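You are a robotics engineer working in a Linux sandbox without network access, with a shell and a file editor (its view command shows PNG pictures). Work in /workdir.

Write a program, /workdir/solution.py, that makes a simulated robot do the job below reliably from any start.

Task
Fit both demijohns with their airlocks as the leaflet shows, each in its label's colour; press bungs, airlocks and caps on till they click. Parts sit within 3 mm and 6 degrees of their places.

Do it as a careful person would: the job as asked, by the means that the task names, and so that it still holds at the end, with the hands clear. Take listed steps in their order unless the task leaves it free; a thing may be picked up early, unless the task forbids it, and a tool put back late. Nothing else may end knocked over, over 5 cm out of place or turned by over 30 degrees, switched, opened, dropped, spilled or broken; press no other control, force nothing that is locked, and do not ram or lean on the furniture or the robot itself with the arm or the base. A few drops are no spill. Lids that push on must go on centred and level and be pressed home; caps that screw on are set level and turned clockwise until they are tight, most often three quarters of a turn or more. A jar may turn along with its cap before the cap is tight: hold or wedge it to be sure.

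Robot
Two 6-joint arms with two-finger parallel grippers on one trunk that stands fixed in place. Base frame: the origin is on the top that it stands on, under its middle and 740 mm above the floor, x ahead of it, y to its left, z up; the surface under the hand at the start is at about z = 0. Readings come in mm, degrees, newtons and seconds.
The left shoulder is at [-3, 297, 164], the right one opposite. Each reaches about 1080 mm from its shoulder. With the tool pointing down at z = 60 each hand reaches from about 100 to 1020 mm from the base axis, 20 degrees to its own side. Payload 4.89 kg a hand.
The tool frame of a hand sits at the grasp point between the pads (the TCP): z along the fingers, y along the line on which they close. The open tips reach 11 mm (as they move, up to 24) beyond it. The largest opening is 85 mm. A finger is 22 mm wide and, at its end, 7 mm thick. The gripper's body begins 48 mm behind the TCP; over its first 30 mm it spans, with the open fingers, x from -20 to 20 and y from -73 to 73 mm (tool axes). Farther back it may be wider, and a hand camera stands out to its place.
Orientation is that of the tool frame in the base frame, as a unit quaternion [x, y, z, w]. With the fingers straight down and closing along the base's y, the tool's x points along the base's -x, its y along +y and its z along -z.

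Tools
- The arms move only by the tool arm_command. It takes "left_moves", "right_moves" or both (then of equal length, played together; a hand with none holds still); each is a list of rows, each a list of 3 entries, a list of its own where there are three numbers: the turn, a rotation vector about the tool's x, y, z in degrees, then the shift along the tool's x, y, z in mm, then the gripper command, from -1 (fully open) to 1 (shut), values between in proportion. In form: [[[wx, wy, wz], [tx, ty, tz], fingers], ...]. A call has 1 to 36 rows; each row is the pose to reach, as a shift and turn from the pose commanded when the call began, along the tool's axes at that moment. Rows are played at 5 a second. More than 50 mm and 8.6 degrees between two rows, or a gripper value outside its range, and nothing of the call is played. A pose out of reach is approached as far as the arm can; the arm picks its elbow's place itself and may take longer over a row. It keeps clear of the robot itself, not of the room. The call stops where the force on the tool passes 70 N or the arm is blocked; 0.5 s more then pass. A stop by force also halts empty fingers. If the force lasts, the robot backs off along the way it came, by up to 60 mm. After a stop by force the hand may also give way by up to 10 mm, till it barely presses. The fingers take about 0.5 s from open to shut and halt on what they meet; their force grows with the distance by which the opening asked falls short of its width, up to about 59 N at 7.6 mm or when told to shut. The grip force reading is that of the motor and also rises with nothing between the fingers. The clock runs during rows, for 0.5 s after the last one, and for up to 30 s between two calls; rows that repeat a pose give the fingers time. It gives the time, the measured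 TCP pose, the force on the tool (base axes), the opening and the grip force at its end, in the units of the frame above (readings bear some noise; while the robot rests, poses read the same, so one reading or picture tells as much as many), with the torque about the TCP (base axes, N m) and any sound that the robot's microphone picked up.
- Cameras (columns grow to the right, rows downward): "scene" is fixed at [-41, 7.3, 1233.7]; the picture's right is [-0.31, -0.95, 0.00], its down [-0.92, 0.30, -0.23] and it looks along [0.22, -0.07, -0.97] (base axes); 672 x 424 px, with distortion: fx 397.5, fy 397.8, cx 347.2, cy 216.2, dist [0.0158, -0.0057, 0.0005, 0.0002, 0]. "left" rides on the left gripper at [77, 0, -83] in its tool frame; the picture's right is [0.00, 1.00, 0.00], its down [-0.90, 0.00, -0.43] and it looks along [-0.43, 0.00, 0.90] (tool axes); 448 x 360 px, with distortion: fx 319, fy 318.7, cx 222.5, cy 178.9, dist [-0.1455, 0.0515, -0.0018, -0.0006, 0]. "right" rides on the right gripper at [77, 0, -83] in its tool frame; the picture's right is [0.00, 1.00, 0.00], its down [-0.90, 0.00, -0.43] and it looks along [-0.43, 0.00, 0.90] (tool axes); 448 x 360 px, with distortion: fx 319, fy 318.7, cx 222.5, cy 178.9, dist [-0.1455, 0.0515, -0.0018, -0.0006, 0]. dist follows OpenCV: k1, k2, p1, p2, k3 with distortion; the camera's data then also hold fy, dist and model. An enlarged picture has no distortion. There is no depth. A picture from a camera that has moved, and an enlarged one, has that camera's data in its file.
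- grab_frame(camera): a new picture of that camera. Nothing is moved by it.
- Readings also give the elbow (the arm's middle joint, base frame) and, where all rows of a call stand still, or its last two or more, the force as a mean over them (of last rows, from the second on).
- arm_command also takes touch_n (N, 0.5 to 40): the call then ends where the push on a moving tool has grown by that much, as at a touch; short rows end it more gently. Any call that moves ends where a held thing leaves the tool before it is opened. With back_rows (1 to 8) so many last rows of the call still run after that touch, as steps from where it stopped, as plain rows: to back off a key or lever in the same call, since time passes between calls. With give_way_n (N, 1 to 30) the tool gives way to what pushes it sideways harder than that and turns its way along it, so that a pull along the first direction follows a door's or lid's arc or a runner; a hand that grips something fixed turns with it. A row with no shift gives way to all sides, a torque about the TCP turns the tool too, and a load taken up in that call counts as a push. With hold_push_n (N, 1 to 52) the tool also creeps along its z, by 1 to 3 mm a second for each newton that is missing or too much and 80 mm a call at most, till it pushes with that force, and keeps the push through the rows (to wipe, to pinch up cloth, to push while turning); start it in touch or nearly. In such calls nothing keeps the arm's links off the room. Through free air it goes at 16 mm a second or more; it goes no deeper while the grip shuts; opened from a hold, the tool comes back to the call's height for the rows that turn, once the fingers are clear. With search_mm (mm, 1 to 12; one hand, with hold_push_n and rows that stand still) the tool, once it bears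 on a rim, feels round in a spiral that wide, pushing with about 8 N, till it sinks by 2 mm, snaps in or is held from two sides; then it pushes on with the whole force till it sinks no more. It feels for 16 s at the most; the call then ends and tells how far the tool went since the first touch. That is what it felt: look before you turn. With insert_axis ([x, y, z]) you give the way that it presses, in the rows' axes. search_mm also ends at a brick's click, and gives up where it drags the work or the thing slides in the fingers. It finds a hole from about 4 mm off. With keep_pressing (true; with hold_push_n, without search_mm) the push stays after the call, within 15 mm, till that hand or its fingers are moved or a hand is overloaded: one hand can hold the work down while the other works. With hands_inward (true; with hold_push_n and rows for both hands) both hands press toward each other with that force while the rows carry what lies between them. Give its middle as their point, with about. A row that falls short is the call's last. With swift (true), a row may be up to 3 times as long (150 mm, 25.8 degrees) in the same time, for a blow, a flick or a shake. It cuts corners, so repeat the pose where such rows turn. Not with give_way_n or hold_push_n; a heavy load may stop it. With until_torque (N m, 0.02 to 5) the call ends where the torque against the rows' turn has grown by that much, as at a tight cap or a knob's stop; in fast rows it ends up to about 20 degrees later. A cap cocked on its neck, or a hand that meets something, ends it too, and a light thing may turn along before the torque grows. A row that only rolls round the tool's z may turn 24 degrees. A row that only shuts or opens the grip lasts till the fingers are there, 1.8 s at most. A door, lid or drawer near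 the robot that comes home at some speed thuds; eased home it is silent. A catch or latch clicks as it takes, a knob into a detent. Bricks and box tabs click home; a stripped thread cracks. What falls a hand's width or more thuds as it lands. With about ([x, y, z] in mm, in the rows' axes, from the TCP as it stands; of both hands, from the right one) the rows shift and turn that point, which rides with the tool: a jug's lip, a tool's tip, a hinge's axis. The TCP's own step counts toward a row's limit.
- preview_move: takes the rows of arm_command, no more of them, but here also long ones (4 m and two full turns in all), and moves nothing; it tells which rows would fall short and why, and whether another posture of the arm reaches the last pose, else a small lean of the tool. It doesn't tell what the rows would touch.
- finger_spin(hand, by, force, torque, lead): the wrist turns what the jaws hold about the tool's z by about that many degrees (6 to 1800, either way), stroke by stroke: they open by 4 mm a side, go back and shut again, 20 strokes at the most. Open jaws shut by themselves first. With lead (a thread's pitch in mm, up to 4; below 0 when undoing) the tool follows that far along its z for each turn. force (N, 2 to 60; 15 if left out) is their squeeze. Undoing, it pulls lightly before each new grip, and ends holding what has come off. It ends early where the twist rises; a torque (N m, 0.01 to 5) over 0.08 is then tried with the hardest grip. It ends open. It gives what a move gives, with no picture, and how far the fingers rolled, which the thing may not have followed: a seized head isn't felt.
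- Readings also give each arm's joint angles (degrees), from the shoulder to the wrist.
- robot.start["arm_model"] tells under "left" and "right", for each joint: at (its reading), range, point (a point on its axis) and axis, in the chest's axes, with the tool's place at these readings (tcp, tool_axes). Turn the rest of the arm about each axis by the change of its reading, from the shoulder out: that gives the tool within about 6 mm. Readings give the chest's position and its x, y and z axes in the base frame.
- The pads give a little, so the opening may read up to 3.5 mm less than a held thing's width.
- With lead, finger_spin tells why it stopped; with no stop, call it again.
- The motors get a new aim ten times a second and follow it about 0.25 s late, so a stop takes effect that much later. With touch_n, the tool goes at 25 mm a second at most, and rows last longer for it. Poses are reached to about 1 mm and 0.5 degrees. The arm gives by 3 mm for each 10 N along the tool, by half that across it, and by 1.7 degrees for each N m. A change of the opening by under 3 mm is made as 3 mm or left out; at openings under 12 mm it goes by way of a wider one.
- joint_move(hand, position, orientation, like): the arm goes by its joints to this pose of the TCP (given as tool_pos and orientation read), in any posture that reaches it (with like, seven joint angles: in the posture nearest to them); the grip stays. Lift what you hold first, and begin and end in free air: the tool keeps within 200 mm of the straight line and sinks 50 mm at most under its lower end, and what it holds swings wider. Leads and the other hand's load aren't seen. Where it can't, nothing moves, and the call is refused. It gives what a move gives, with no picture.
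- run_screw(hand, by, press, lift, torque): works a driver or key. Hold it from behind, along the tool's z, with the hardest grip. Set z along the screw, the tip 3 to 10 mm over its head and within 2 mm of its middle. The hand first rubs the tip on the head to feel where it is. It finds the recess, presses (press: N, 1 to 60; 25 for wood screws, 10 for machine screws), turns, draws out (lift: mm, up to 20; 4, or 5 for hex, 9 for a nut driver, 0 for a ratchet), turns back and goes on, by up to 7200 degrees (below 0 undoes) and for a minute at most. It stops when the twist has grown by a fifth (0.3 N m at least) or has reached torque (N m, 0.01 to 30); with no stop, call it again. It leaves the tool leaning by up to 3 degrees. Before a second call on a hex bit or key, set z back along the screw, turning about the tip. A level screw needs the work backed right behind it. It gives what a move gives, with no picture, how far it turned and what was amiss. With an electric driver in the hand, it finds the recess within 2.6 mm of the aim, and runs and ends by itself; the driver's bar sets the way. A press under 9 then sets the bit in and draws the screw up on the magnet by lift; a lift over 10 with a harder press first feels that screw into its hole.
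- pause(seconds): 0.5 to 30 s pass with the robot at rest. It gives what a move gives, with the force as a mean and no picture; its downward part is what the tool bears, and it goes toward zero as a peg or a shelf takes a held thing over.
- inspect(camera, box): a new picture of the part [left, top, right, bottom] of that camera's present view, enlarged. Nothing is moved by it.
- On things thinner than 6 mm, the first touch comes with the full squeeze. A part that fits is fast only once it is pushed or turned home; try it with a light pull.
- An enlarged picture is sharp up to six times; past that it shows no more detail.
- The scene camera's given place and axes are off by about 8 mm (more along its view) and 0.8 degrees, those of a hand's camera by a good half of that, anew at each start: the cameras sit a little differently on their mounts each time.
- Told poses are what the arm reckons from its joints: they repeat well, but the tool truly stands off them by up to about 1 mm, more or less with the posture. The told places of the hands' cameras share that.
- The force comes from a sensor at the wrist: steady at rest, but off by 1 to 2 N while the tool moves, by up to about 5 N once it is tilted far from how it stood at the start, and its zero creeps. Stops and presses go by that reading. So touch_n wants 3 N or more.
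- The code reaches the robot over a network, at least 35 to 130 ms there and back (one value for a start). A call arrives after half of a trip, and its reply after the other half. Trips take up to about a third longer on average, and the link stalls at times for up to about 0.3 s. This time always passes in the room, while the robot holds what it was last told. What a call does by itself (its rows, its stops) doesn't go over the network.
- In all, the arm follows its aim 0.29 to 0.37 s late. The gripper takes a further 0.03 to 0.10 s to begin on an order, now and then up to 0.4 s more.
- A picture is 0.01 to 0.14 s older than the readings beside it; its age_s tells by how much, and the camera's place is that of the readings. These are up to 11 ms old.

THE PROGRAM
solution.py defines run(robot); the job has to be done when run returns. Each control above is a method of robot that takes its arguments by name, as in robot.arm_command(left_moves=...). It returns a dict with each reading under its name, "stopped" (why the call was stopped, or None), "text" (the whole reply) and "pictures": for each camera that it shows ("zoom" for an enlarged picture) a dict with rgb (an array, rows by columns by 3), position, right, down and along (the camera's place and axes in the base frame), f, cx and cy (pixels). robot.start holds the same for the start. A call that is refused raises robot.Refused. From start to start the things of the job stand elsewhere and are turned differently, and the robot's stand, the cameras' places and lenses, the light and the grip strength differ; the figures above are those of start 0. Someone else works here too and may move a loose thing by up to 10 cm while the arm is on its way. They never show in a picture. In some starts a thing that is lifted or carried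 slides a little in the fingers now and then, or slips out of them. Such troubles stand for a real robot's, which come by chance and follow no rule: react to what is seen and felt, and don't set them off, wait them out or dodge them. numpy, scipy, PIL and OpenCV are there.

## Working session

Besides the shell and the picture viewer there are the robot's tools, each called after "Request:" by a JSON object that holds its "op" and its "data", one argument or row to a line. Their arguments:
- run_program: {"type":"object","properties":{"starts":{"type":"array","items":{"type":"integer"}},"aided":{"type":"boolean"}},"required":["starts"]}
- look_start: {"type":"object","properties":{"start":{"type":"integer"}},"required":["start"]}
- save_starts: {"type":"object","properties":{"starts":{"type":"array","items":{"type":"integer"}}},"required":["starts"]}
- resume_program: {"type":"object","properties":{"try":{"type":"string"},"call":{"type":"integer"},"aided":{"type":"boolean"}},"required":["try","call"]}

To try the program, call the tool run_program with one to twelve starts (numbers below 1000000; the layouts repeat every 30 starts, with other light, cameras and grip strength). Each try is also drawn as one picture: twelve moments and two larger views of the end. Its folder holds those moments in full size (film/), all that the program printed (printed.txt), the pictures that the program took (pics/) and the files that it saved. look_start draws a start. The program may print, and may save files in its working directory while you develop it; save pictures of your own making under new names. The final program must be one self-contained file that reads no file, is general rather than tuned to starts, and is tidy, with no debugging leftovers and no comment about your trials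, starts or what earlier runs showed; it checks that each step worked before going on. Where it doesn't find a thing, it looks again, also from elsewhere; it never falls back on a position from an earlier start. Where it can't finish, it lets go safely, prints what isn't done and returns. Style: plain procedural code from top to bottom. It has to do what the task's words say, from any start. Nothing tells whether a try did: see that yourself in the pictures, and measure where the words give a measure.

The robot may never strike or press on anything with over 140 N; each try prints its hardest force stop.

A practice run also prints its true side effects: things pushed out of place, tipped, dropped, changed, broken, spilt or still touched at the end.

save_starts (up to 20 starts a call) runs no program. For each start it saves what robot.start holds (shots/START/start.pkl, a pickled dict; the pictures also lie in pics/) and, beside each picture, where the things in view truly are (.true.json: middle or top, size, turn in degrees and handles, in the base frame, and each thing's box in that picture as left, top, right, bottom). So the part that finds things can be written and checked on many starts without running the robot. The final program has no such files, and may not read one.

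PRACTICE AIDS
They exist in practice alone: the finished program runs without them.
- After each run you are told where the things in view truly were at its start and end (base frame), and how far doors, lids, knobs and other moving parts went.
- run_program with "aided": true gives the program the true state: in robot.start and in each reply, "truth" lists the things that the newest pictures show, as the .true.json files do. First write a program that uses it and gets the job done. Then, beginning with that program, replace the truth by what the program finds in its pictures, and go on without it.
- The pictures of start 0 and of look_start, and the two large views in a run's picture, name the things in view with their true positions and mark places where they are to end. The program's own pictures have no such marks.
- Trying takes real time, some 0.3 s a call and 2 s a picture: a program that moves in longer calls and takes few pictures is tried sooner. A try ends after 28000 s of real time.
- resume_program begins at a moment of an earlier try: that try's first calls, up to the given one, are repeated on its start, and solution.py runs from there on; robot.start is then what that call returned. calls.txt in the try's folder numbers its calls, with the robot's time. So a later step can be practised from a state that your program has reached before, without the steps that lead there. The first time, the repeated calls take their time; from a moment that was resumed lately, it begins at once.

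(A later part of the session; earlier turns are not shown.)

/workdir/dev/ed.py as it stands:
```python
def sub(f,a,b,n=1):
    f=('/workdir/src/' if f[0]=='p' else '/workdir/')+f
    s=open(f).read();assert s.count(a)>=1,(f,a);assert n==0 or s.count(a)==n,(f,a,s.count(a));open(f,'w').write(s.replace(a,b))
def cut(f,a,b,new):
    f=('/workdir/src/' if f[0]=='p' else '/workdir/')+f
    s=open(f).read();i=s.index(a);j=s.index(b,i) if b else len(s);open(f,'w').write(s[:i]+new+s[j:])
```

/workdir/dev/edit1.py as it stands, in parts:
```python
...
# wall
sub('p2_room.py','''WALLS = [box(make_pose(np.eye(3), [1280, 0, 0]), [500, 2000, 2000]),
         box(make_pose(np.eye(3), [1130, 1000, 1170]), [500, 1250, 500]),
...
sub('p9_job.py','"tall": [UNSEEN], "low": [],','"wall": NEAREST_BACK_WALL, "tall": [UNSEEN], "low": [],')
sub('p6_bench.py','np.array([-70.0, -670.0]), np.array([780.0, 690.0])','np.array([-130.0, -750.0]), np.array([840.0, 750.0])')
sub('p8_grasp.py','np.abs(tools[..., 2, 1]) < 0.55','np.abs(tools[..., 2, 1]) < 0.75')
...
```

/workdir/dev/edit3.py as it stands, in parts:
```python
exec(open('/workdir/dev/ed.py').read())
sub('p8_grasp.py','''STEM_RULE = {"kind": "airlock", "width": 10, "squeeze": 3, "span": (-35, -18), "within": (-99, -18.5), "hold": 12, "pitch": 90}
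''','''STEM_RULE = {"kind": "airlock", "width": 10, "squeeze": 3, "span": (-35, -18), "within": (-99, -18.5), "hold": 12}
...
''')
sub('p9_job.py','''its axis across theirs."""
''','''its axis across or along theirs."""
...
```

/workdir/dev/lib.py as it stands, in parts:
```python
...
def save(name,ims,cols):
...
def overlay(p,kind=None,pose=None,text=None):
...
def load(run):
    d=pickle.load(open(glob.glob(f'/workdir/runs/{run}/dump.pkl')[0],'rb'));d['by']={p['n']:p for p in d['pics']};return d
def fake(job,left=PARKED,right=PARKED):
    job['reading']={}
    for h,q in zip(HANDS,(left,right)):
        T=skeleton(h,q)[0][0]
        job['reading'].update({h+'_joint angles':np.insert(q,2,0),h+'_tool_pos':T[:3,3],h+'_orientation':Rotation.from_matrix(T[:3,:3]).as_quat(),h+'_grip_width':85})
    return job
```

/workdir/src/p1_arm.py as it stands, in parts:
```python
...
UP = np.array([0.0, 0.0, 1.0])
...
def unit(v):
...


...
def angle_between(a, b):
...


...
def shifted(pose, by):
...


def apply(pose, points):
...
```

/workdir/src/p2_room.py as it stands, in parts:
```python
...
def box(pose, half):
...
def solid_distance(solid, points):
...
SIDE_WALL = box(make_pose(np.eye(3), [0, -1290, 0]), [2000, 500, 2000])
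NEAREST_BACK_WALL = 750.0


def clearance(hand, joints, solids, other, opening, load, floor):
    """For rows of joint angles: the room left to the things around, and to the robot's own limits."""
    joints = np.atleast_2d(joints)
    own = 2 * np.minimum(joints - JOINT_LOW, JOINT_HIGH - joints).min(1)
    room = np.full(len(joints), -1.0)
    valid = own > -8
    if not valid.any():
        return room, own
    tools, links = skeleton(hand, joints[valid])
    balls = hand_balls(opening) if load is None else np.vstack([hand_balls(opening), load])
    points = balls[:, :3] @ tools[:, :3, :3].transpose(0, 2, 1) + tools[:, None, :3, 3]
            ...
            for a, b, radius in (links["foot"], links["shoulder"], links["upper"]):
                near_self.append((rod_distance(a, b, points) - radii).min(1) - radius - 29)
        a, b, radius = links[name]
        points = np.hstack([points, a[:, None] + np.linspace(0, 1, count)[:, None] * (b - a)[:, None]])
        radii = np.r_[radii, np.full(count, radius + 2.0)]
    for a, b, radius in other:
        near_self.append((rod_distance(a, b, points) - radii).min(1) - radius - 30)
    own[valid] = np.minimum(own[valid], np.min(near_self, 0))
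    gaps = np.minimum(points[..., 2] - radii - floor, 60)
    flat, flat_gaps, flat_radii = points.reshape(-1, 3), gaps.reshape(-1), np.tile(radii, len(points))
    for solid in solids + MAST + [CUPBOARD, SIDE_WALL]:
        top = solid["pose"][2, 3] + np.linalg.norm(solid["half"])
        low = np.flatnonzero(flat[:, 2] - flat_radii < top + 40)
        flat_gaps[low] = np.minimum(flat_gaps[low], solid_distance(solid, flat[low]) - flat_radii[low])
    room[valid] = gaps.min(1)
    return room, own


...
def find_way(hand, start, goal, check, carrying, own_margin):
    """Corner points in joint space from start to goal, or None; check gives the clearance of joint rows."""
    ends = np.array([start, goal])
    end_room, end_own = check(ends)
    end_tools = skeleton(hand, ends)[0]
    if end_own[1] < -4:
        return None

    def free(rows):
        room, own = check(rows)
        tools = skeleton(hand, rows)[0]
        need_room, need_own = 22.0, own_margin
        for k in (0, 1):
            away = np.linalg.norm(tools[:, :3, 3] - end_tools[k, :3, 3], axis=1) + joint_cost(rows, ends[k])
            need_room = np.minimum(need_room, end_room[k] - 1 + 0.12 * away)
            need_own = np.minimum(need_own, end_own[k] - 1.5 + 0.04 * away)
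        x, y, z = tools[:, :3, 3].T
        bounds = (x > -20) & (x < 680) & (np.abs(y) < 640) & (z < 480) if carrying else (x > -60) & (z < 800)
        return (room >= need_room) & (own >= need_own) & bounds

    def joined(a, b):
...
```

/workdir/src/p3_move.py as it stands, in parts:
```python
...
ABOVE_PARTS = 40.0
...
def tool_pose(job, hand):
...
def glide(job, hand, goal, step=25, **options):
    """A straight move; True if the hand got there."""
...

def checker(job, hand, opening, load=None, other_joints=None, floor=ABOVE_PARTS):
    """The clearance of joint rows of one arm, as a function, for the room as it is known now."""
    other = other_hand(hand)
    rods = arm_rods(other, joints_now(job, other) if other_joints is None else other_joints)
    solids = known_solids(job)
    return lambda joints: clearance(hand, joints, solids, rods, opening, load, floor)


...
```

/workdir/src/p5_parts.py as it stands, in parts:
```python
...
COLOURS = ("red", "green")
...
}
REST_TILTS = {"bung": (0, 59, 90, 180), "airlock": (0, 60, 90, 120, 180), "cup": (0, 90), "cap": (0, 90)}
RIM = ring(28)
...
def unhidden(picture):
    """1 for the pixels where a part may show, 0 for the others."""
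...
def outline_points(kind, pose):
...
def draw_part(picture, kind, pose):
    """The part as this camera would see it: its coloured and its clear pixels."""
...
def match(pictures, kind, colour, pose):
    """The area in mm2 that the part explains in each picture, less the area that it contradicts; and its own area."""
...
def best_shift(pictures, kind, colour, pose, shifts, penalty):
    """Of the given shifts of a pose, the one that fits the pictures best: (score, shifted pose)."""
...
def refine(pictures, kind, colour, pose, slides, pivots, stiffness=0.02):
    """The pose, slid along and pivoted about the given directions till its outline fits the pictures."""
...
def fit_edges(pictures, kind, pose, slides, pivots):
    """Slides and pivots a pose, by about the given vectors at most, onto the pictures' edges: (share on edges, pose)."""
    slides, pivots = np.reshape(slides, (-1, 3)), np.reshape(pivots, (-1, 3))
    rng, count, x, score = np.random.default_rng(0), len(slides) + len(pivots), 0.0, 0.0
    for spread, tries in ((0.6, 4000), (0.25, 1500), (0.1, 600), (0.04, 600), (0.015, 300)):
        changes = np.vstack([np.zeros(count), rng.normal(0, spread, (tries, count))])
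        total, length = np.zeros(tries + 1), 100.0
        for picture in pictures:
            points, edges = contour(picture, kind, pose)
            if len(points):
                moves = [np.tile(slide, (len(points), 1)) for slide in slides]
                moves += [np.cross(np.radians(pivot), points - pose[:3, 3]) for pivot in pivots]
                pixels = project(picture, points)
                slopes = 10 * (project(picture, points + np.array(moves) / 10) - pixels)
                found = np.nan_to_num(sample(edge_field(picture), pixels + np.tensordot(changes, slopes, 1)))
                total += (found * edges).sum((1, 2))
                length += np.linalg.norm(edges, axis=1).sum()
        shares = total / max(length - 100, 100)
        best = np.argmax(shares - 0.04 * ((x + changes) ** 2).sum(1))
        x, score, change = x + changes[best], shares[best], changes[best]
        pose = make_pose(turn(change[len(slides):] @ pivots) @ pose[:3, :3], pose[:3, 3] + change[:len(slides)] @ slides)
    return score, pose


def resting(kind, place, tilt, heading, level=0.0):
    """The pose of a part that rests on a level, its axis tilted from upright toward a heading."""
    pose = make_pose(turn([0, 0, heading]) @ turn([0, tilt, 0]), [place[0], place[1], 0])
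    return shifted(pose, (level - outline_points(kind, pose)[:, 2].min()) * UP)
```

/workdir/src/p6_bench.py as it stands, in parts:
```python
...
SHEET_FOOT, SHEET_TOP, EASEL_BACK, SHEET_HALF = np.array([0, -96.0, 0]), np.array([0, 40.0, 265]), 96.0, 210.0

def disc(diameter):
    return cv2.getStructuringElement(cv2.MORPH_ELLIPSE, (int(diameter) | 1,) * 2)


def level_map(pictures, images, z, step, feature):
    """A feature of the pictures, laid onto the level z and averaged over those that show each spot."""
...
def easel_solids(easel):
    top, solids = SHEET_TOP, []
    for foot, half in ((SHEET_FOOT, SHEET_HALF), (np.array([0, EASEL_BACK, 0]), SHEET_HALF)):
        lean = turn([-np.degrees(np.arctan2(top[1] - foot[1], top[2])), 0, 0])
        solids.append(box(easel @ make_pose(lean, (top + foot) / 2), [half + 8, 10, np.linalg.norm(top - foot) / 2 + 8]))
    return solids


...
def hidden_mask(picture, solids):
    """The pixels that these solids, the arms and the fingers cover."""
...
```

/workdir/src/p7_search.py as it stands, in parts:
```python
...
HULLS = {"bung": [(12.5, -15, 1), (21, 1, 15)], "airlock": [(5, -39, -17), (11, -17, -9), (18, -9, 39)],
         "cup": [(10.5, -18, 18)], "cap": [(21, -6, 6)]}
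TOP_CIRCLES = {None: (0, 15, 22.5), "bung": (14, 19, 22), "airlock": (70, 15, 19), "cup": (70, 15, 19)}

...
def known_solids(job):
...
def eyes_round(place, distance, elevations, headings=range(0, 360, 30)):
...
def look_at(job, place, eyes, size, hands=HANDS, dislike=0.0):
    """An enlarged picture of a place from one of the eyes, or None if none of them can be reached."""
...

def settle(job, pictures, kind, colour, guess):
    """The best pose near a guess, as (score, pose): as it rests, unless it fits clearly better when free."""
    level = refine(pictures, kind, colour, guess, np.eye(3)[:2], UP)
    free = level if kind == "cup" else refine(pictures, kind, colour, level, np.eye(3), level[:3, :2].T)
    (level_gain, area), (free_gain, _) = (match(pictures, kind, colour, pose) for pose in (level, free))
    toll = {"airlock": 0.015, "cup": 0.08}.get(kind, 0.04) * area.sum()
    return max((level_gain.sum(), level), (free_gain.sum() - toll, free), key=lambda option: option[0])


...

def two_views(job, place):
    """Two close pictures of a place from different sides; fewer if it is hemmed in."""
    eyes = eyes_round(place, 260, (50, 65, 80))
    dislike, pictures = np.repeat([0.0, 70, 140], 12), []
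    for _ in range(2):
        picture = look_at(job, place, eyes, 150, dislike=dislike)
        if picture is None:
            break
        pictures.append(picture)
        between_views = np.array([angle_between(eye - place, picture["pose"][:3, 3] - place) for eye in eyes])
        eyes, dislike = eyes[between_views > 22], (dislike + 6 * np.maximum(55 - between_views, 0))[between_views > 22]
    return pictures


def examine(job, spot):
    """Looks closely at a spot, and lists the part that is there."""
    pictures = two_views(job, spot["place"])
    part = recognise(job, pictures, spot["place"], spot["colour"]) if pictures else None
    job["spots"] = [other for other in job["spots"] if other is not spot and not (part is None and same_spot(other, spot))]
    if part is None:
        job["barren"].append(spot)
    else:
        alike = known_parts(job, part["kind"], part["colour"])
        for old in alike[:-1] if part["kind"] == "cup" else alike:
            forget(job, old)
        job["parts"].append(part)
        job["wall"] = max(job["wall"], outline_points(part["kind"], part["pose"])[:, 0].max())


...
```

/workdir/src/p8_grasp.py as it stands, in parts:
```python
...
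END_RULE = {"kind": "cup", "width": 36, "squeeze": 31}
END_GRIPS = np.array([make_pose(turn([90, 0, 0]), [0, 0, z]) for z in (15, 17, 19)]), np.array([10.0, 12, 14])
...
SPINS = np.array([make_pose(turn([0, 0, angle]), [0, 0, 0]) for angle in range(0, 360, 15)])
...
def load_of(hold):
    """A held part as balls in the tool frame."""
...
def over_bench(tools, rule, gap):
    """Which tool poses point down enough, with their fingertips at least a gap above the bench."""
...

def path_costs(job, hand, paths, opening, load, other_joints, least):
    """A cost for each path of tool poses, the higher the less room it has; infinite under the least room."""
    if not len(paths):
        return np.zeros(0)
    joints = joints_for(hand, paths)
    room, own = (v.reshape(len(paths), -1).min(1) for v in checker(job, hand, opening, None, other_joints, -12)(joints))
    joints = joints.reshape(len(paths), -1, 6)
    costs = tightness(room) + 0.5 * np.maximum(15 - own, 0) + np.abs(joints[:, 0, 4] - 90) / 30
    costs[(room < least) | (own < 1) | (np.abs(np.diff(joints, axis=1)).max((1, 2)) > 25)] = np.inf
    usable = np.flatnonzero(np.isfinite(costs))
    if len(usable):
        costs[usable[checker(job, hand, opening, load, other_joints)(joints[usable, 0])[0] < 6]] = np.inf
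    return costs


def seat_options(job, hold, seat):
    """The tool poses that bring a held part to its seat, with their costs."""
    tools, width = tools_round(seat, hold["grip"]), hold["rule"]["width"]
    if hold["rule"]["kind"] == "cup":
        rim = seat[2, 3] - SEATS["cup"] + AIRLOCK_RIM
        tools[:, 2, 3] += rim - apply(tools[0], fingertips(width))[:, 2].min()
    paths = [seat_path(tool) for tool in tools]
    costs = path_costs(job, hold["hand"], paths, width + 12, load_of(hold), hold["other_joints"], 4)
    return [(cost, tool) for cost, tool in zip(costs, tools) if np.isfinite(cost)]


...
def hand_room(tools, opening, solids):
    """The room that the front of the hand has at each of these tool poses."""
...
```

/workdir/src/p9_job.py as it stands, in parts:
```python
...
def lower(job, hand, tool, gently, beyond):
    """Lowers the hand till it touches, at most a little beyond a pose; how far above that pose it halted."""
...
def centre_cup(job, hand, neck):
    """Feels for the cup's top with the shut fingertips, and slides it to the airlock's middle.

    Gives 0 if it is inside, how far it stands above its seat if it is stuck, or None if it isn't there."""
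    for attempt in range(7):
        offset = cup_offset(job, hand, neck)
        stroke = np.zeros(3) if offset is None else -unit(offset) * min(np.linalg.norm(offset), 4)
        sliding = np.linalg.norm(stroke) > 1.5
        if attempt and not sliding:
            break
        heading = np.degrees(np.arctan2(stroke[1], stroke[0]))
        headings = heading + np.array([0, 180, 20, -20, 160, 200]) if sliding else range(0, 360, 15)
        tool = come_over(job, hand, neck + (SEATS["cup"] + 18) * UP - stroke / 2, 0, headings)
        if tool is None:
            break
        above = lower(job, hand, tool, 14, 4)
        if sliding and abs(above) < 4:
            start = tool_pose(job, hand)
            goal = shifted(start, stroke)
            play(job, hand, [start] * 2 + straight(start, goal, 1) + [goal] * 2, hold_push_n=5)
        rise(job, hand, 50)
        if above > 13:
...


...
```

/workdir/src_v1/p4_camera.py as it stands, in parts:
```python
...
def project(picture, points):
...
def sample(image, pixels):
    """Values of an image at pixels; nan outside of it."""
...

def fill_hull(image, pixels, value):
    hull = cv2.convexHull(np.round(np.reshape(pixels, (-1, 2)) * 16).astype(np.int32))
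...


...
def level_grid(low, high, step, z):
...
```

View /workdir/pics/a.png

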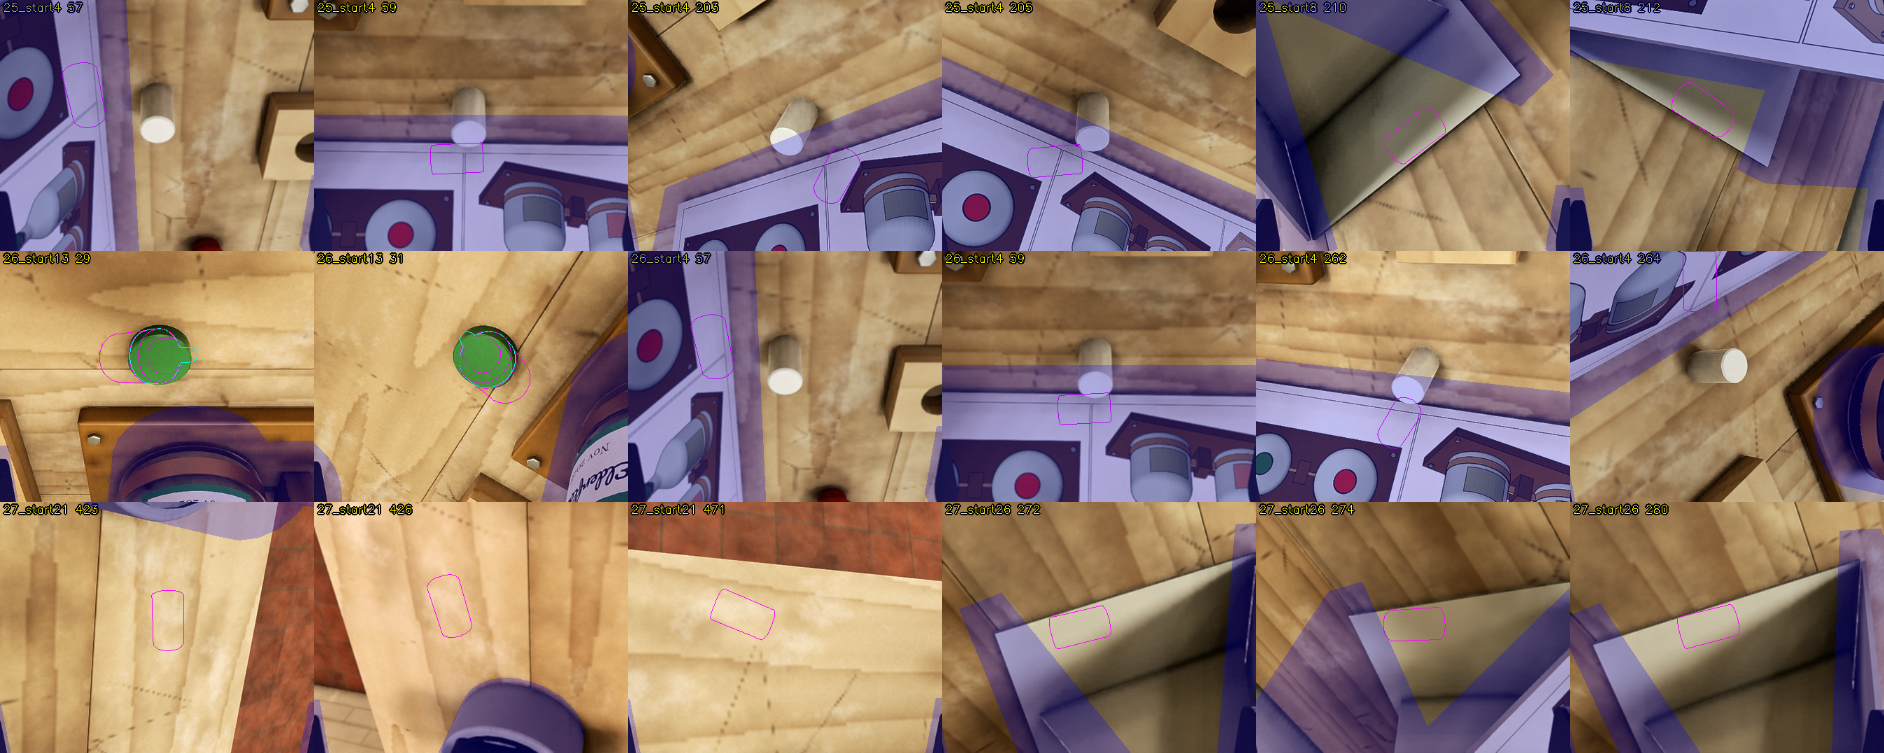

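```bash
cd /workdir && cat > dev/edit4.py <<'E'
exec(open('/workdir/dev/ed.py').read())
sub('p5_parts.py','''def resting(kind''','''def hollowness(picture, kind, pose):
    """How much darker than its brightest side the end of a cup or cap is that faces the camera; and which end that is."""
    radius, low, high = HULLS[kind][0]
    facing = unit(picture["pose"][:3, 3] - pose[:3, 3]) @ pose[:3, 2]
    face = np.vstack([RIM * r for r in np.linspace(1, radius - 3.5, 12)]) + (high if facing > 0 else low) * UP
    light = np.log(cv2.GaussianBlur(picture["rgb"].max(2), (0, 0), 0.8) + 8.0)
    inside = sample(light, project(picture, apply(pose, face)))
    body = cv2.erode(np.maximum(*draw_part(picture, kind, pose)), disc(5)) > 0
    if abs(facing) < 0.25 or not body.any() or not (sample(unhidden(picture), project(picture, apply(pose, face))) > 0.9).all():
        return 0.0, 0
    return np.percentile(light[body], 95) - np.percentile(inside, 12), np.sign(facing)


def resting(kind''')
s=open('/workdir/src/p7_search.py').read();i=s.index('HULLS =');j=s.index('TOP_CIRCLES');h=s[i:j];open('/workdir/src/p7_search.py','w').write(s[:i]+s[j:])
sub('p5_parts.py','REST_TILTS =',h+'REST_TILTS =')
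d='''def disc(diameter):
    return cv2.getStructuringElement(cv2.MORPH_ELLIPSE, (int(diameter) | 1,) * 2)


'''
sub('p6_bench.py',d,'');sub('p4_camera.py','def fill_hull',d+'def fill_hull')
E
python dev/edit4.py; cat > dev/r3.py <<'E'
exec(open('/workdir/dev/lib.py').read())
import collections
E=pickle.load(open('dev/recs.pkl','rb'));R=collections.defaultdict(list)
for e in E:
    f=e['rec']['found']
    if not f or f['kind'] not in('cup','cap'): continue
    t=e['true'] and e['true'][1]==f['kind'] and int(round(e['true'][2]['tilt']/90)*90)
    pose=f['pose']
    if f['kind']=='cup':
        share,pose=fit_edges(e['pics'],'cup',pose,3*np.eye(3)[:2],6*UP);R['edge',str(t)].append(share)
        if t is not None and t is not False: R['err',str(t)].append([np.linalg.norm((x[:3,3]-e['true'][2]['centre'])[:2]) for x in (f['pose'],pose)])
    if e['true']:
        h=[hollowness(p,f['kind'],pose) for p in e['pics']]
        if t==90: print(e['run'],e['rec']['ns'],np.round(h,2).tolist())
        else: R[f['kind'],str(t)]+=[x for x,s in h if s]
for k,v in sorted(R.items()): print(k,len(v),np.percentile(v,[0,5,50,95,100],axis=0).T)
E
python dev/r3.py
```

```text
026_start12 [275, 277] [[0.65, -1.0], [0.72, -1.0]]
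027_start21 [266, 268] [[0.63, -1.0], [1.27, 1.0]]
027_start25 [185, 187] [[0.82, -1.0], [0.66, 1.0]]
027_start25 [210, 212] [[1.72, -1.0], [1.62, -1.0]]
027_start26 [257, 259] [[0.0, 0.0], [3.02, -1.0]]
027_start26 [354, 356] [[0.0, 0.0], [0.56, -1.0]]
027_start26 [379, 381] [[1.56, -1.0], [2.4, -1.0]]
('cap', '0') 96 [0.01 0.02 0.06 0.18 0.41]
('cap', '180') 86 [0.7  0.87 1.29 1.88 2.01]
('cup', '0') 96 [0.   0.   0.01 0.04 0.1 ]
('cup', '180') 6 [1.32 1.33 1.38 1.45 1.46]
('edge', '0') 48 [0.4  0.44 0.57 0.69 0.74]
('edge', '180') 3 [0.4  0.4  0.41 0.43 0.43]
('edge', '90') 7 [0.39 0.43 0.55 0.6  0.61]
('edge', 'None') 20 [0.01 0.02 0.08 0.24 0.32]
('err', '0') 48 [[0.17 0.32 1.01 1.66 2.47]
 [0.07 0.26 0.85 1.88 1.96]]
('err', '180') 3 [[0.63 0.64 0.77 0.84 0.85]
 [1.27 1.31 1.73 1.84 1.85]]
('err', '90') 7 [[0.38 0.47 1.02 2.18 2.56]
 [0.35 0.38 0.86 1.44 1.46]]
```

```bash
cd /workdir && cat > dev/r4.py <<'E'
exec(open('/workdir/dev/lib.py').read())
E=pickle.load(open('dev/recs.pkl','rb'));ims=[]
for e in E:
    f=e['rec']['found']
    if not f or not e['true'] or f['kind'] not in('cup','cap'): continue
    pose=f['pose']
    if f['kind']=='cup':
        if not 80<e['true'][2]['tilt']<100: continue
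        share,pose=fit_edges(e['pics'],'cup',pose,3*np.eye(3)[:2],6*UP)
    for p in e['pics']:
        h=hollowness(p,f['kind'],pose)
        if f['kind']=='cap' and not (e['true'][2]['tilt']<20 and h[0]>0.3): continue
        x,y=project(p,pose[:3,3]).astype(int);im=np.pad(overlay(p,f['kind'],pose),((100,100),(100,100),(0,0)))[y+20:y+180,x+20:x+180]
        im=cv2.resize(im,None,fx=1.5,fy=1.5);cv2.putText(im,f"{p['n']} {h[0]:.2f} {h[1]}",(4,16),0,0.55,(255,255,0),1);ims.append(im)
save('a',ims,8)
E
python dev/r4.py
```

```text
(no output)
```

View /workdir/pics/a.png

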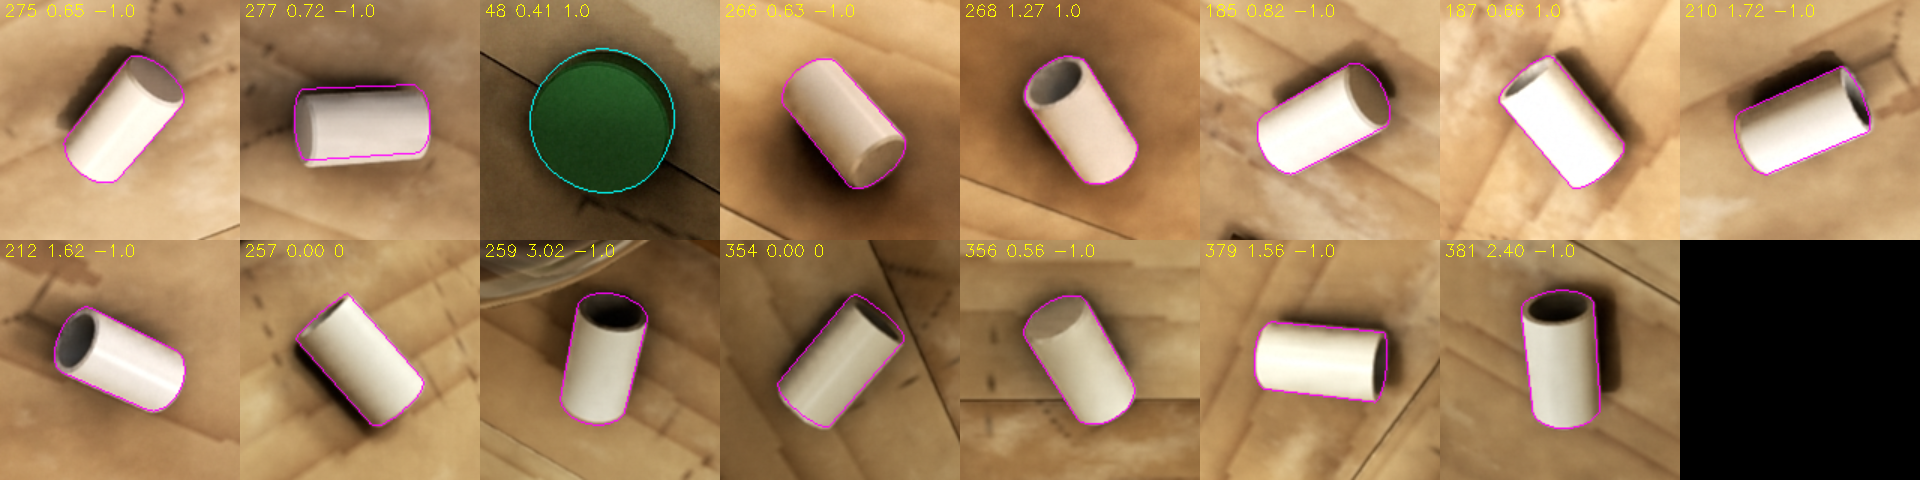

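```bash
cd /workdir && cat > dev/edit5.py <<'E'
exec(open('/workdir/dev/ed.py').read())
cut('p5_parts.py','def hollowness','def resting','''def mouth_vote(picture, kind, pose):
    """Above zero if the picture shows the dark mouth of a cup or cap where this pose has it; below zero if not."""
    radius, low, high = HULLS[kind][0]
    facing = unit(picture["pose"][:3, 3] - pose[:3, 3]) @ pose[:3, 2]
    face = np.vstack([RIM * r for r in np.linspace(1, radius - 3.5, 12)]) + (high if facing > 0 else low) * UP
    pixels = project(picture, apply(pose, face))
    body = cv2.erode(np.maximum(*draw_part(picture, kind, pose)), disc(5)) > 0
    if not (body.any() and (sample(unhidden(picture), pixels) > 0.9).all()):
        return 0.0
    light = np.log(cv2.GaussianBlur(picture["rgb"].max(2), (0, 0), 0.8) + 8.0)
    darkness = np.percentile(light[body], 95) - np.percentile(sample(light, pixels), 12)
    return -facing ** 3 * (darkness - 1 + 0.5 * abs(pose[2, 2]))


''')
cut('p7_search.py','def settle','def two_views','''def settle(pictures, kind, colour, guess):
    """The best pose near a guess: as it rests, unless it fits clearly better when free. Gives (score, edge share, pose)."""
    pose = refine(pictures, kind, colour, guess, np.eye(3)[:2], UP)
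    gains, areas = match(pictures, kind, colour, pose)
    gain = gains.sum()
    if kind != "cup":
        free = refine(pictures, kind, colour, pose, np.eye(3), pose[:3, :2].T)
        free_gain = match(pictures, kind, colour, free)[0].sum() - (0.015 if kind == "airlock" else 0.04) * areas.sum()
        gain, pose = max((gain, pose), (free_gain, free), key=lambda option: option[0])
    share, on_edges = fit_edges(pictures, kind, pose, 3 * np.eye(3)[:2], 6 * UP)
    return gain * share ** (2 if kind == "cup" else 0.5) * (2.2 if kind == "cup" else 1), share, on_edges if kind == "cup" else pose


def recognise(job, pictures, place, tint):
    """The part that the pictures show at a place, or None."""
    for picture in pictures:
        unhidden(picture)[hidden_mask(picture, job["tall"])] = 0
        for part in job["parts"]:
            unhidden(picture)[np.maximum(*draw_part(picture, part["kind"], part["pose"])) > 0] = 0
    levels = [0.0] + [2 * solid["half"][2] for solid in job["low"] if solid_distance(solid, place * [1, 1, 0]) < 15]
    shifts = np.vstack([level_grid([-42, -42], [43, 43], 1.5, z).reshape(-1, 3) for z in levels])
    kinds = ([("cup", None)] + [("airlock", colour) for colour in COLOURS] if tint == "white"
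             else [(kind, tint) for kind in ("bung", "airlock", "cap")])
    options = []
    for kind, colour in kinds:
        astray = np.maximum(np.linalg.norm(shifts[:, :2], axis=1) - (30 if kind == "airlock" else 12), 0)
        guesses = [max((best_shift(pictures, kind, colour, resting(kind, place, tilt, heading), shifts, 15 * astray)
                        for heading in (range(0, 360, 20) if tilt % 180 else [0])), key=lambda guess: guess[0])
                   for tilt in REST_TILTS[kind]]
        options += [(score, kind, colour, pose) for score, pose in guesses]
    options = [(*settle(pictures, kind, colour, pose), kind, colour)
               for _, kind, colour, pose in sorted(options, key=lambda option: -option[0])[:4]]
    job["dbg"] = [(round(o[0]), round(o[1], 2), o[3], round(angle_between(o[2][:3, 2], UP))) for o in options]
    _, share, pose, kind, colour = max(options, key=lambda option: option[0])
    gains, areas = match(pictures, kind, colour, pose)
    if gains.sum() < 0.4 * areas.sum() or (gains < 0.15 * areas).any() or areas.min() < 100 or share < 0.33:
        return None
    return {"kind": kind, "colour": colour, "pose": pose}


def find_mouth(job, part, pictures):
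    """Tells the open end of a cup or cap from its closed one, and turns its pose over if they were mixed up."""
    kind, pose = part["kind"], part["pose"]
    for end in (1, -1) if abs(pose[2, 2]) < 0.5 else ():
        heading = np.degrees(np.arctan2(end * pose[1, 2], end * pose[0, 2]))
        eyes = eyes_round(pose[:3, 3], 250, (40, 55), heading + np.array([-25, 0, 25]))
        pictures = pictures + [look_at(job, pose[:3, 3], eyes, 150)]
    if sum(mouth_vote(picture, kind, pose) for picture in pictures if picture is not None) < 0:
        part["pose"] = pose @ np.diag([1, -1, -1, 1])


''')
sub('p7_search.py','''        job["parts"].append(part)
        job["wall"]''','''        if part["kind"] in ("cup", "cap"):
            find_mouth(job, part, pictures)
        job["parts"].append(part)
        job["wall"]''')
sub('p5_parts.py','share, x = 0','',0) if False else None
sub('p5_parts.py','x, score, change = x + changes[best], shares[best], changes[best]','x, score, change = x + changes[best], max(shares[best], 0), changes[best]')
E
python dev/edit5.py; cat > dev/r5.py <<'E'
exec(open('/workdir/dev/lib.py').read())
import collections
E=pickle.load(open('dev/recs.pkl','rb'));R=collections.defaultdict(list);seen=collections.Counter()
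for e in E[int(sys.argv[1])::2]:
    t=e['true'];key=(e['run'],t and (t[1],t[2]['tilt']//30));seen[key]+=1
    if t and seen[key]>2: continue
    job=dict(tall=e['tall'],low=e['rec']['low'],parts=e['rec']['parts']);f=recognise(job,e['pics'],e['rec']['place'],e['rec']['tint'])
    tt=t and (t[1],int(round(min(t[2]['tilt'],180-t[2]['tilt'])/30)*30));ff=f and (f['kind'],int(round(min(angle_between(f['pose'][:3,2],UP),angle_between(f['pose'][:3,2],-UP))/30)*30))
    d=sorted(job['dbg'])[::-1]
    if tt!=ff: print('WRONG',e['run'],e['rec']['ns'],tt,ff,d[:3])
    elif t:
        R[tt,'share'].append(d[0][1]);oth=[o for o in d[1:] if (o[2],min(o[3],180-o[3])//20)!=(d[0][2],min(d[0][3],180-d[0][3])//20)]
        if oth: R[tt,'second'].append(oth[0][0]/d[0][0])
    else: R['none','share'].append(d[0][1])
    for p in e['pics']:
        for k in ('tints','edges','unhidden'): p.pop(k,None)
for k,v in sorted(R.items(),key=str): print(k,len(v),np.percentile(v,[0,10,50,90,100]))
E
python dev/r5.py 0 > /tmp/o0 & python dev/r5.py 1 > /tmp/o1; wait; cat /tmp/o0 /tmp/o1 | sed 's/np.float64//g'
```

```text
WRONG 026_start13 [29, 31] ('cap', 0) None [(522, (0.12), 'airlock', 127), (181, (0.02), 'airlock', 49), (164, (0.02), 'airlock', 31)]
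WRONG 027_start21 [419, 421] ('cap', 0) None [(32, (0.12), 'airlock', 29), (31, (0.09), 'airlock', 31), (0, (0.05), 'cup', 0)]
('none', 'share') 25 [0.   0.   0.1  0.6  0.62]
(('airlock', 0), 'second') 1 [0.06 0.06 0.06 0.06 0.06]
(('airlock', 0), 'share') 1 [0.44 0.44 0.44 0.44 0.44]
(('airlock', 60), 'second') 1 [0.94 0.94 0.94 0.94 0.94]
(('airlock', 60), 'share') 1 [0.52 0.52 0.52 0.52 0.52]
(('airlock', 90), 'second') 30 [0.01 0.03 0.09 0.14 0.22]
(('airlock', 90), 'share') 30 [0.35 0.4  0.49 0.58 0.64]
(('bung', 0), 'second') 23 [0.52 0.67 0.78 0.9  0.97]
(('bung', 0), 'share') 23 [0.4  0.43 0.51 0.6  0.62]
(('cap', 0), 'second') 29 [0.49 0.53 0.61 0.67 0.7 ]
(('cap', 0), 'share') 29 [0.53 0.55 0.59 0.67 0.71]
(('cup', 0), 'second') 24 [-0.02  0.01  0.02  0.09  0.12]
(('cup', 0), 'share') 24 [0.41 0.44 0.56 0.68 0.74]
(('cup', 90), 'second') 3 [0.02 0.02 0.02 0.05 0.05]
(('cup', 90), 'share') 3 [0.53 0.53 0.53 0.58 0.59]
WRONG 025_start4 [259, 261] ('cup', 0) None [(442, (0.58), 'cup', 0), (137, (0.36), 'cup', 90), (28, (0.15), 'airlock', 34)]
WRONG 026_start4 [278, 280] ('cup', 0) None [(437, (0.58), 'cup', 0), (131, (0.35), 'cup', 90), (39, (0.16), 'airlock', 32)]
('none', 'share') 27 [0.   0.01 0.07 0.55 0.58]
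(('airlock', 90), 'second') 25 [-0.    0.02  0.08  0.14  0.17]
(('airlock', 90), 'share') 25 [0.4  0.42 0.49 0.55 0.58]
(('bung', 0), 'second') 24 [0.56 0.72 0.78 0.88 0.93]
(('bung', 0), 'share') 24 [0.43 0.46 0.51 0.59 0.67]
(('bung', 60), 'second') 1 [0.83 0.83 0.83 0.83 0.83]
(('bung', 60), 'share') 1 [0.44 0.44 0.44 0.44 0.44]
(('cap', 0), 'second') 33 [0.52 0.56 0.62 0.68 0.73]
(('cap', 0), 'share') 33 [0.48 0.51 0.58 0.68 0.73]
(('cup', 0), 'second') 25 [0.   0.01 0.03 0.1  0.11]
(('cup', 0), 'share') 25 [0.4  0.45 0.56 0.66 0.69]
(('cup', 90), 'second') 4 [0.01 0.01 0.02 0.07 0.08]
(('cup', 90), 'share') 4 [0.39 0.44 0.56 0.6  0.61]
```

```bash
cd /workdir && python - <<'E'
exec(open('/workdir/dev/ed.py').read())
sub('p7_search.py','''    if gains.sum() < 0.4 * areas.sum() or (gains < 0.15 * areas).any() or areas.min() < 100 or share < 0.33:''','''    if gains.sum() < max(0.4 * areas.sum(), 120) or (gains < 0.15 * areas - 40).any() or share < 0.3:''')
sub('p7_search.py','round(o[1], 2), o[3], round(angle_between(o[2][:3, 2], UP)))','round(float(o[1]), 2), o[3], round(angle_between(o[2][:3, 2], UP)), round(outline_points(o[3], o[2])[:, 2].min()))')
sub('dev/r5.py',"        if oth: R","        if oth and oth[0][0]/d[0][0]>0.85: print('close',e['run'],e['rec']['ns'],d)\n        if oth: R")
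sub('dev/r5.py',"if t and seen[key]>2: continue","if t and (seen[key]>2 or (t[1] in ('airlock','cap') and t[2]['tilt'] in (0,90))): continue")
E
python dev/r5.py 0 > /tmp/o0 & python dev/r5.py 1 > /tmp/o1; wait; cat /tmp/o0 /tmp/o1 | grep -E "WRONG|close|none" | cut -c1-210
```

```text
close 025_start4 [41, 43] [(1881, 0.51, 'bung', 0, 0), (1704, 0.47, 'cap', 61, 1), (1490, 0.34, 'bung', 59, 0), (1243, 0.29, 'bung', 90, 0)]
WRONG 025_start4 [57, 59] None ('cup', 0) [(421, 0.61, 'cup', 0, 0), (57, 0.28, 'cup', 90, 0), (-55, 0.06, 'airlock', 30, 2)]
WRONG 025_start4 [203, 205] None ('cup', 0) [(226, 0.51, 'cup', 0, 0), (101, 0.38, 'cup', 90, 0), (8, 0.18, 'airlock', 38, -1)]
WRONG 025_start4 [219, 221] None ('cup', 0) [(314, 0.59, 'cup', 0, 0), (84, 0.34, 'cup', 90, 0), (21, 0.14, 'airlock', 40, 15)]
WRONG 025_start4 [235, 237] None ('cup', 0) [(447, 0.6, 'cup', 0, 0), (141, 0.39, 'cup', 90, 0), (26, 0.12, 'airlock', 32, 3)]
WRONG 025_start4 [251, 253] None ('cup', 0) [(471, 0.6, 'cup', 0, 0), (137, 0.37, 'cup', 90, 0), (23, 0.12, 'airlock', 31, 3)]
close 026_start15 [37, 39] [(1175, 0.52, 'airlock', 59, 0), (1158, 0.52, 'airlock', 59, 0), (1103, 0.46, 'airlock', 60, 0), (388, 0.17, 'airlock', 74, 6)]
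close 026_start19 [41, 43] [(2154, 0.61, 'bung', 0, 0), (2007, 0.59, 'cap', 6, 14), (1426, 0.29, 'bung', 59, 0), (1175, 0.24, 'bung', 90, 0)]
close 026_start20 [37, 39] [(2152, 0.6, 'bung', 0, 0), (1901, 0.54, 'cap', 53, 1), (1710, 0.41, 'bung', 59, 0), (1490, 0.36, 'bung', 75, 0)]
WRONG 026_start4 [57, 59] None ('cup', 0) [(427, 0.62, 'cup', 0, 0), (57, 0.28, 'cup', 90, 0), (-60, 0.13, 'airlock', 36, 0)]
WRONG 026_start4 [270, 272] None ('cup', 0) [(309, 0.59, 'cup', 0, 0), (69, 0.31, 'cup', 90, 0), (21, 0.15, 'airlock', 40, 16)]
close 027_start24 [140, 142] [(1776, 0.43, 'bung', 0, 0), (1717, 0.46, 'cap', 62, 0), (1477, 0.32, 'bung', 59, 0), (1196, 0.27, 'bung', 90, 0)]
('none', 'share') 18 [0.   0.   0.04 0.18 0.24]
close 025_start4 [45, 47] [(1924, 0.51, 'bung', 0, 0), (1778, 0.48, 'cap', 61, 1), (1553, 0.34, 'bung', 59, 0), (1473, 0.35, 'bung', 75, 1)]
WRONG 025_start4 [211, 213] None ('cup', 0) [(347, 0.55, 'cup', 0, 0), (42, 0.29, 'cup', 90, 0), (-57, 0.02, 'airlock', 22, 0)]
WRONG 025_start4 [227, 229] None ('cup', 0) [(399, 0.56, 'cup', 0, 0), (144, 0.39, 'cup', 90, 0), (23, 0.1, 'airlock', 32, 3)]
WRONG 025_start4 [243, 245] None ('cup', 0) [(380, 0.57, 'cup', 0, 0), (25, 0.22, 'cup', 90, 0), (14, 0.06, 'airlock', 21, -7)]
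close 026_start12 [49, 51] [(2351, 0.67, 'bung', 0, 0), (2191, 0.7, 'cap', 7, 15), (1523, 0.33, 'bung', 59, 0), (1171, 0.25, 'bung', 90, 0)]
close 026_start13 [42, 44] [(1944, 0.51, 'bung', 0, 0), (1722, 0.44, 'cap', 51, 1), (1586, 0.35, 'bung', 59, 0), (1512, 0.35, 'bung', 74, 0)]
close 026_start16 [43, 47] [(1536, 0.43, 'bung', 0, 0), (1333, 0.39, 'cap', 53, 3), (1155, 0.28, 'bung', 59, 0), (967, 0.23, 'bung', 90, 0)]
close 026_start20 [49, 51] [(2061, 0.58, 'bung', 0, 0), (1788, 0.49, 'cap', 61, 1), (1533, 0.34, 'bung', 59, 0), (1224, 0.28, 'bung', 90, 0)]
WRONG 026_start4 [262, 264] None ('cup', 0) [(389, 0.58, 'cup', 0, 0), (39, 0.29, 'cup', 90, 0), (-40, 0.01, 'airlock', 21, 0)]
close 027_start21 [50, 52] [(1822, 0.47, 'bung', 0, 0), (1555, 0.39, 'cap', 49, 2), (1435, 0.34, 'bung', 74, -1), (1432, 0.31, 'bung', 59, 0)]
WRONG 027_start21 [378, 380] None ('cup', 0) [(174, 0.46, 'cup', 0, 0), (0, 0.13, 'cup', 90, 0), (-105, 0.05, 'airlock', 17, -2)]
WRONG 027_start26 [288, 291] None ('cup', 90) [(318, 0.32, 'cup', 90, 0), (0, 0.0, 'cup', 0, 0), (0, 0.0, 'airlock', 60, 0)]
('none', 'share') 21 [0.   0.01 0.05 0.19 0.27]
```

```bash
cd /workdir && cat > dev/edit6.py <<'E'
exec(open('/workdir/dev/ed.py').read())
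cut('p7_search.py','def settle','def recognise','''def settle(pictures, kind, colour, guess):
    """The best pose near a guess: as it rests, unless it fits clearly better when free. Gives (score, edge share, pose)."""
    level = refine(pictures, kind, colour, guess, np.eye(3)[:2], UP)
    gains, areas = match(pictures, kind, colour, level)
    if kind == "cup":
        share, pose = fit_edges(pictures, kind, level, 3 * np.eye(3)[:2], 6 * UP)
        return 2.2 * gains.sum() * share ** 2, share, pose
    free = refine(pictures, kind, colour, level, np.eye(3), level[:3, :2].T)
    oddness = angle_between(free[:3, 2], level[:3, 2]) / 40 + abs(free[2, 3] - level[2, 3]) / 12
    toll = (0.015 if kind == "airlock" else 0.025 + 0.12 * min(oddness, 1)) * areas.sum()
    gain, pose = max((gains.sum(), level), (match(pictures, kind, colour, free)[0].sum() - toll, free),
                     key=lambda option: option[0])
    share, _ = fit_edges(pictures, kind, pose, 3 * np.eye(3)[:2], 6 * UP)
    return gain * np.sqrt(share), share, pose


''')
sub('p7_search.py','''    job["dbg"] = [(round(o[0]), round(float(o[1]), 2), o[3], round(angle_between(o[2][:3, 2], UP)), round(outline_points(o[3], o[2])[:, 2].min())) for o in options]
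''','')
sub('p7_search.py','''    if gains.sum() < max(0.4 * areas.sum(), 120) or (gains < 0.15 * areas - 40).any() or share < 0.3:
        return None
    return {"kind": kind, "colour": colour, "pose": pose}
''','''    shows = gains.sum() > max(0.4 * areas.sum(), 120) and (gains > 0.15 * areas - 40).all()
    return {"kind": kind, "colour": colour, "pose": pose} if shows and share > (0.34 if kind == "cup" else 0.22) else None
''')
sub('p6_bench.py','''    top, solids = SHEET_TOP, []
''','''    top, solids = SHEET_TOP, [box(easel, [SHEET_HALF, EASEL_BACK, 3])]
''')
# carry bounds
sub('p2_room.py','''        x, y, z = tools[:, :3, 3].T
        bounds = (x > -20) & (x < 680) & (np.abs(y) < 640) & (z < 480) if carrying else (x > -60) & (z < 800)
        return (room >= need_room) & (own >= need_own) & bounds
''','''        return (room >= need_room) & (own >= need_own) & ((tools[:, :3, 3] > low) & (tools[:, :3, 3] < high)).all(1)
''')
sub('p2_room.py','''    if end_own[1] < -4:
        return None
''','''    if end_own[1] < -4:
        return None
    bounds = np.vstack([OVER_BENCH if carrying else IN_ROOM, end_tools[:, :3, 3] - 10, end_tools[:, :3, 3] + 10])
    low, high = bounds.min(0), bounds.max(0)
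''')
sub('p2_room.py','NEAREST_BACK_WALL = 750.0\n','NEAREST_BACK_WALL = 750.0\nOVER_BENCH, IN_ROOM = [[-20, -640, 0], [680, 640, 480]], [[-60, -1200, 0], [900, 1200, 800]]\n')
# arm slack
sub('p2_room.py','''def clearance(hand, joints, solids, other, opening, load, floor):
    """For rows of joint angles: the room left to the things around, and to the robot's own limits."""
''','''def clearance(hand, joints, solids, other, opening, load, floor, slack):
    """For rows of joint angles: the room left to the things around, and to the robot's own limits.

    The arm's links count as thicker by slack against the things around."""
''')
sub('p2_room.py','''    gaps = np.minimum(points[..., 2] - radii - floor, 60)
''','''    gaps = np.minimum(points[..., 2] - radii - floor, 60)
    radii = radii + slack * (np.arange(len(radii)) >= len(balls))
''')
sub('p3_move.py','floor=ABOVE_PARTS):','floor=ABOVE_PARTS, slack=8):')
sub('p3_move.py','opening, load, floor)\n','opening, load, floor, slack)\n')
sub('p8_grasp.py','def path_costs(job, hand, paths, opening, load, other_joints, least):','def path_costs(job, hand, paths, opening, load, other_joints, least, slack=12):')
sub('p8_grasp.py','''    room, own = (v.reshape(len(paths), -1).min(1) for v in checker(job, hand, opening, None, other_joints, -12)(joints))
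''','''    check = checker(job, hand, opening, None, other_joints, -12, slack)
    room, own = (values.reshape(len(paths), -1).min(1) for values in check(joints))
''')
sub('p8_grasp.py','load_of(hold), hold["other_joints"], 4)','load_of(hold), hold["other_joints"], 4, slack=32)')
# cup touch
sub('p9_job.py','''        above = lower(job, hand, tool, 14, 4)
        if sliding and abs(above) < 4:
''','''        glide(job, hand, shifted(tool, 5 * UP), touch_n=5)
        above = tool_pose(job, hand)[2, 3] - tool[2, 3]
        if sliding and above < 8:
            glide(job, hand, shifted(tool, -3 * UP), step=1.2, touch_n=3)
''')
sub('p9_job.py','''    """Feels for the cup's top with the shut fingertips, and slides it to the airlock's middle.
''','''    """Feels with the shut fingertips that the cup is down in the airlock, and slides it to the middle.
''')
E
python dev/edit6.py; python dev/g4.py 1 > /tmp/o0 & python dev/g4.py 2 > /tmp/o1; wait; cat /tmp/o0 /tmp/o1 | sed 's/([0-9]*s)//g'
```

```text
[array([318.,  30.,   8.]), array([308., 288.,  10.]), array([ 310., -230.,   14.])]
[array([318.,  30.,   8.]), array([308., 288.,  10.]), array([ 310., -230.,   14.])]Traceback (most recent call last):
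Traceback (most recent call last):
  File "/workdir/dev/g4.py", line 13, in <module>
    gap=min(solid_distance(s,pts).min() for s in known_solids(job)+MAST+[drum(make_pose(np.eye(3),[60,y,0]),62,0,200) for y in(-420,420)])
                                                 ~~~~~~~~~~~~^^^^^
  File "/workdir/src/p7_search.py", line 30, in known_solids
    wall = box(make_pose(np.eye(3), [job["wall"] + 500, 0, 0]), [500, 2000, 2000])
                                     ~~~^^^^^^^^
KeyError: 'wall'
  File "/workdir/dev/g4.py", line 13, in <module>
    gap=min(solid_distance(s,pts).min() for s in known_solids(job)+MAST+[drum(make_pose(np.eye(3),[60,y,0]),62,0,200) for y in(-420,420)])
                                                 ~~~~~~~~~~~~^^^^^
  File "/workdir/src/p7_search.py", line 30, in known_solids
    wall = box(make_pose(np.eye(3), [job["wall"] + 500, 0, 0]), [500, 2000, 2000])
                                     ~~~^^^^^^^^
KeyError: 'wall'
```

```bash
cd /workdir && sed -i "s/^def fake(job,left=PARKED,right=PARKED):/&\n    job.setdefault('wall',750.)/" dev/lib.py; python dev/g4.py 1 > /tmp/o0 & python dev/g4.py 2 > /tmp/o1; wait; cat /tmp/o0 /tmp/o1 | sed 's/([0-9]*s)//g'
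cat > dev/g6.py <<'E'
exec(open('/workdir/dev/lib.py').read())
d=load('026_start15');job=fake(d['job']);job['parts']=[];wall=765
pose=resting('cup',[700,-150],90,90);pose[0,3]+=wall-outline_points('cup',pose)[:,0].max();job['wall']=wall
g=END_GRIPS[0];T=pose@SPINS[:,None]@np.linalg.inv(g)
for t in T:
    u=over_bench(t,END_RULE,1.5)
    print(t[0,:3,2],u,hand_room(t,46,known_solids(job)))
E
python dev/g6.py | grep True
```

```text
[array([318.,  30.,   8.]), array([308., 288.,  10.]), array([ 310., -230.,   14.])]
bung 0 d5 d9 X[550. 415.  15.] d4 X[ 64. 320.  15.] d9 d3 d3 d12 d16
bung 59 d22 d25 d17 d21 d14 d33 X[554. 232.  17.] d16 d9 d34
bung 180 s36 s36 s36 X[535. 267.  15.] s56 s43 s36 s36 s35 s34
airlock 90 d12 d13 stem3 d5 d6 d7 d29 X[ 127. -356.   18.] s11 d15
airlock 180 s4 s3 s9 s3 s4 s4 s4 s3 s4 s4
cup 0 d7 d13 d17 d9 X[ 142. -365.   18.] d10 d8 d6 d20 d8
cup 90 d34 X[ 156. -350.   11.] s19 d30 d22 d17 d50 s18 s22 d17
cup 180 s19 s62 X[ 44. 289.  18.] X[545. 372.  18.] X[ 546. -211.   18.] X[538. 273.  18.] X[ 54. 304.  18.] X[500.   2.  18.] X[534. -12.  18.] X[  41. -330.   18.]
cap 0 d1 d8 d2 d16 X[  82. -336.    6.] d1 d4 X[535. 151.   6.] d2 d14
cap 180 s21 s21 X[552. 364.   6.] s37 s21 s22 s21 X[151. 352.   6.] X[541. 227.   6.] s32
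[array([318.,  30.,   8.]), array([308., 288.,  10.]), array([ 310., -230.,   14.])]
bung 0 d4 d8 d5 d6 X[547. 103.  15.] d3 d3 d15 X[543. 400.  15.] d11
bung 59 X[ 67. -27.  17.] X[539. 189.  17.] d6 d12 d29 d32 X[ 163. -439.   17.] d12 d33 d24
bung 180 s35 X[140. 354.  15.] s34 s36 s54 s35 s36 s35 s35 s51
airlock 90 d13 d12 X[ 160. -429.   18.] d13 d17 d7 d6 X[ 104. -321.   18.] d5 stem10
airlock 180 s3 s6 X[ 139. -448.   39.] s3 s3 X[ 134. -350.   39.] s4 s4 s3 stem3
cup 0 d6 d10 s21 X[ 71. 340.  18.] d6 d6 d6 d9 d5 d6
cup 90 d23 d32 d36 d27 d24 s21 d26 d30 d37 s18
cup 180 s29 s20 s24 s34 X[136. 442.  18.] X[541. 412.  18.] s45 s27 s27 X[551. 351.  18.]
cap 0 d30 d12 d8 d3 d2 d8 d15 d8 d4 d18
cap 180 s23 s22 X[553. 443.   6.] s21 s22 s21 s35 s22 X[  24. -327.    6.] s25
[ 0.26  0.   -0.97] [False  True  True] [-66.84 -66.32 -65.8 ]
[ 0.  0. -1.] [ True  True  True] [-99.5 -99.5 -99.5]
[-0.26  0.   -0.97] [False  True  True] [-126.37 -126.89 -127.4 ]
```

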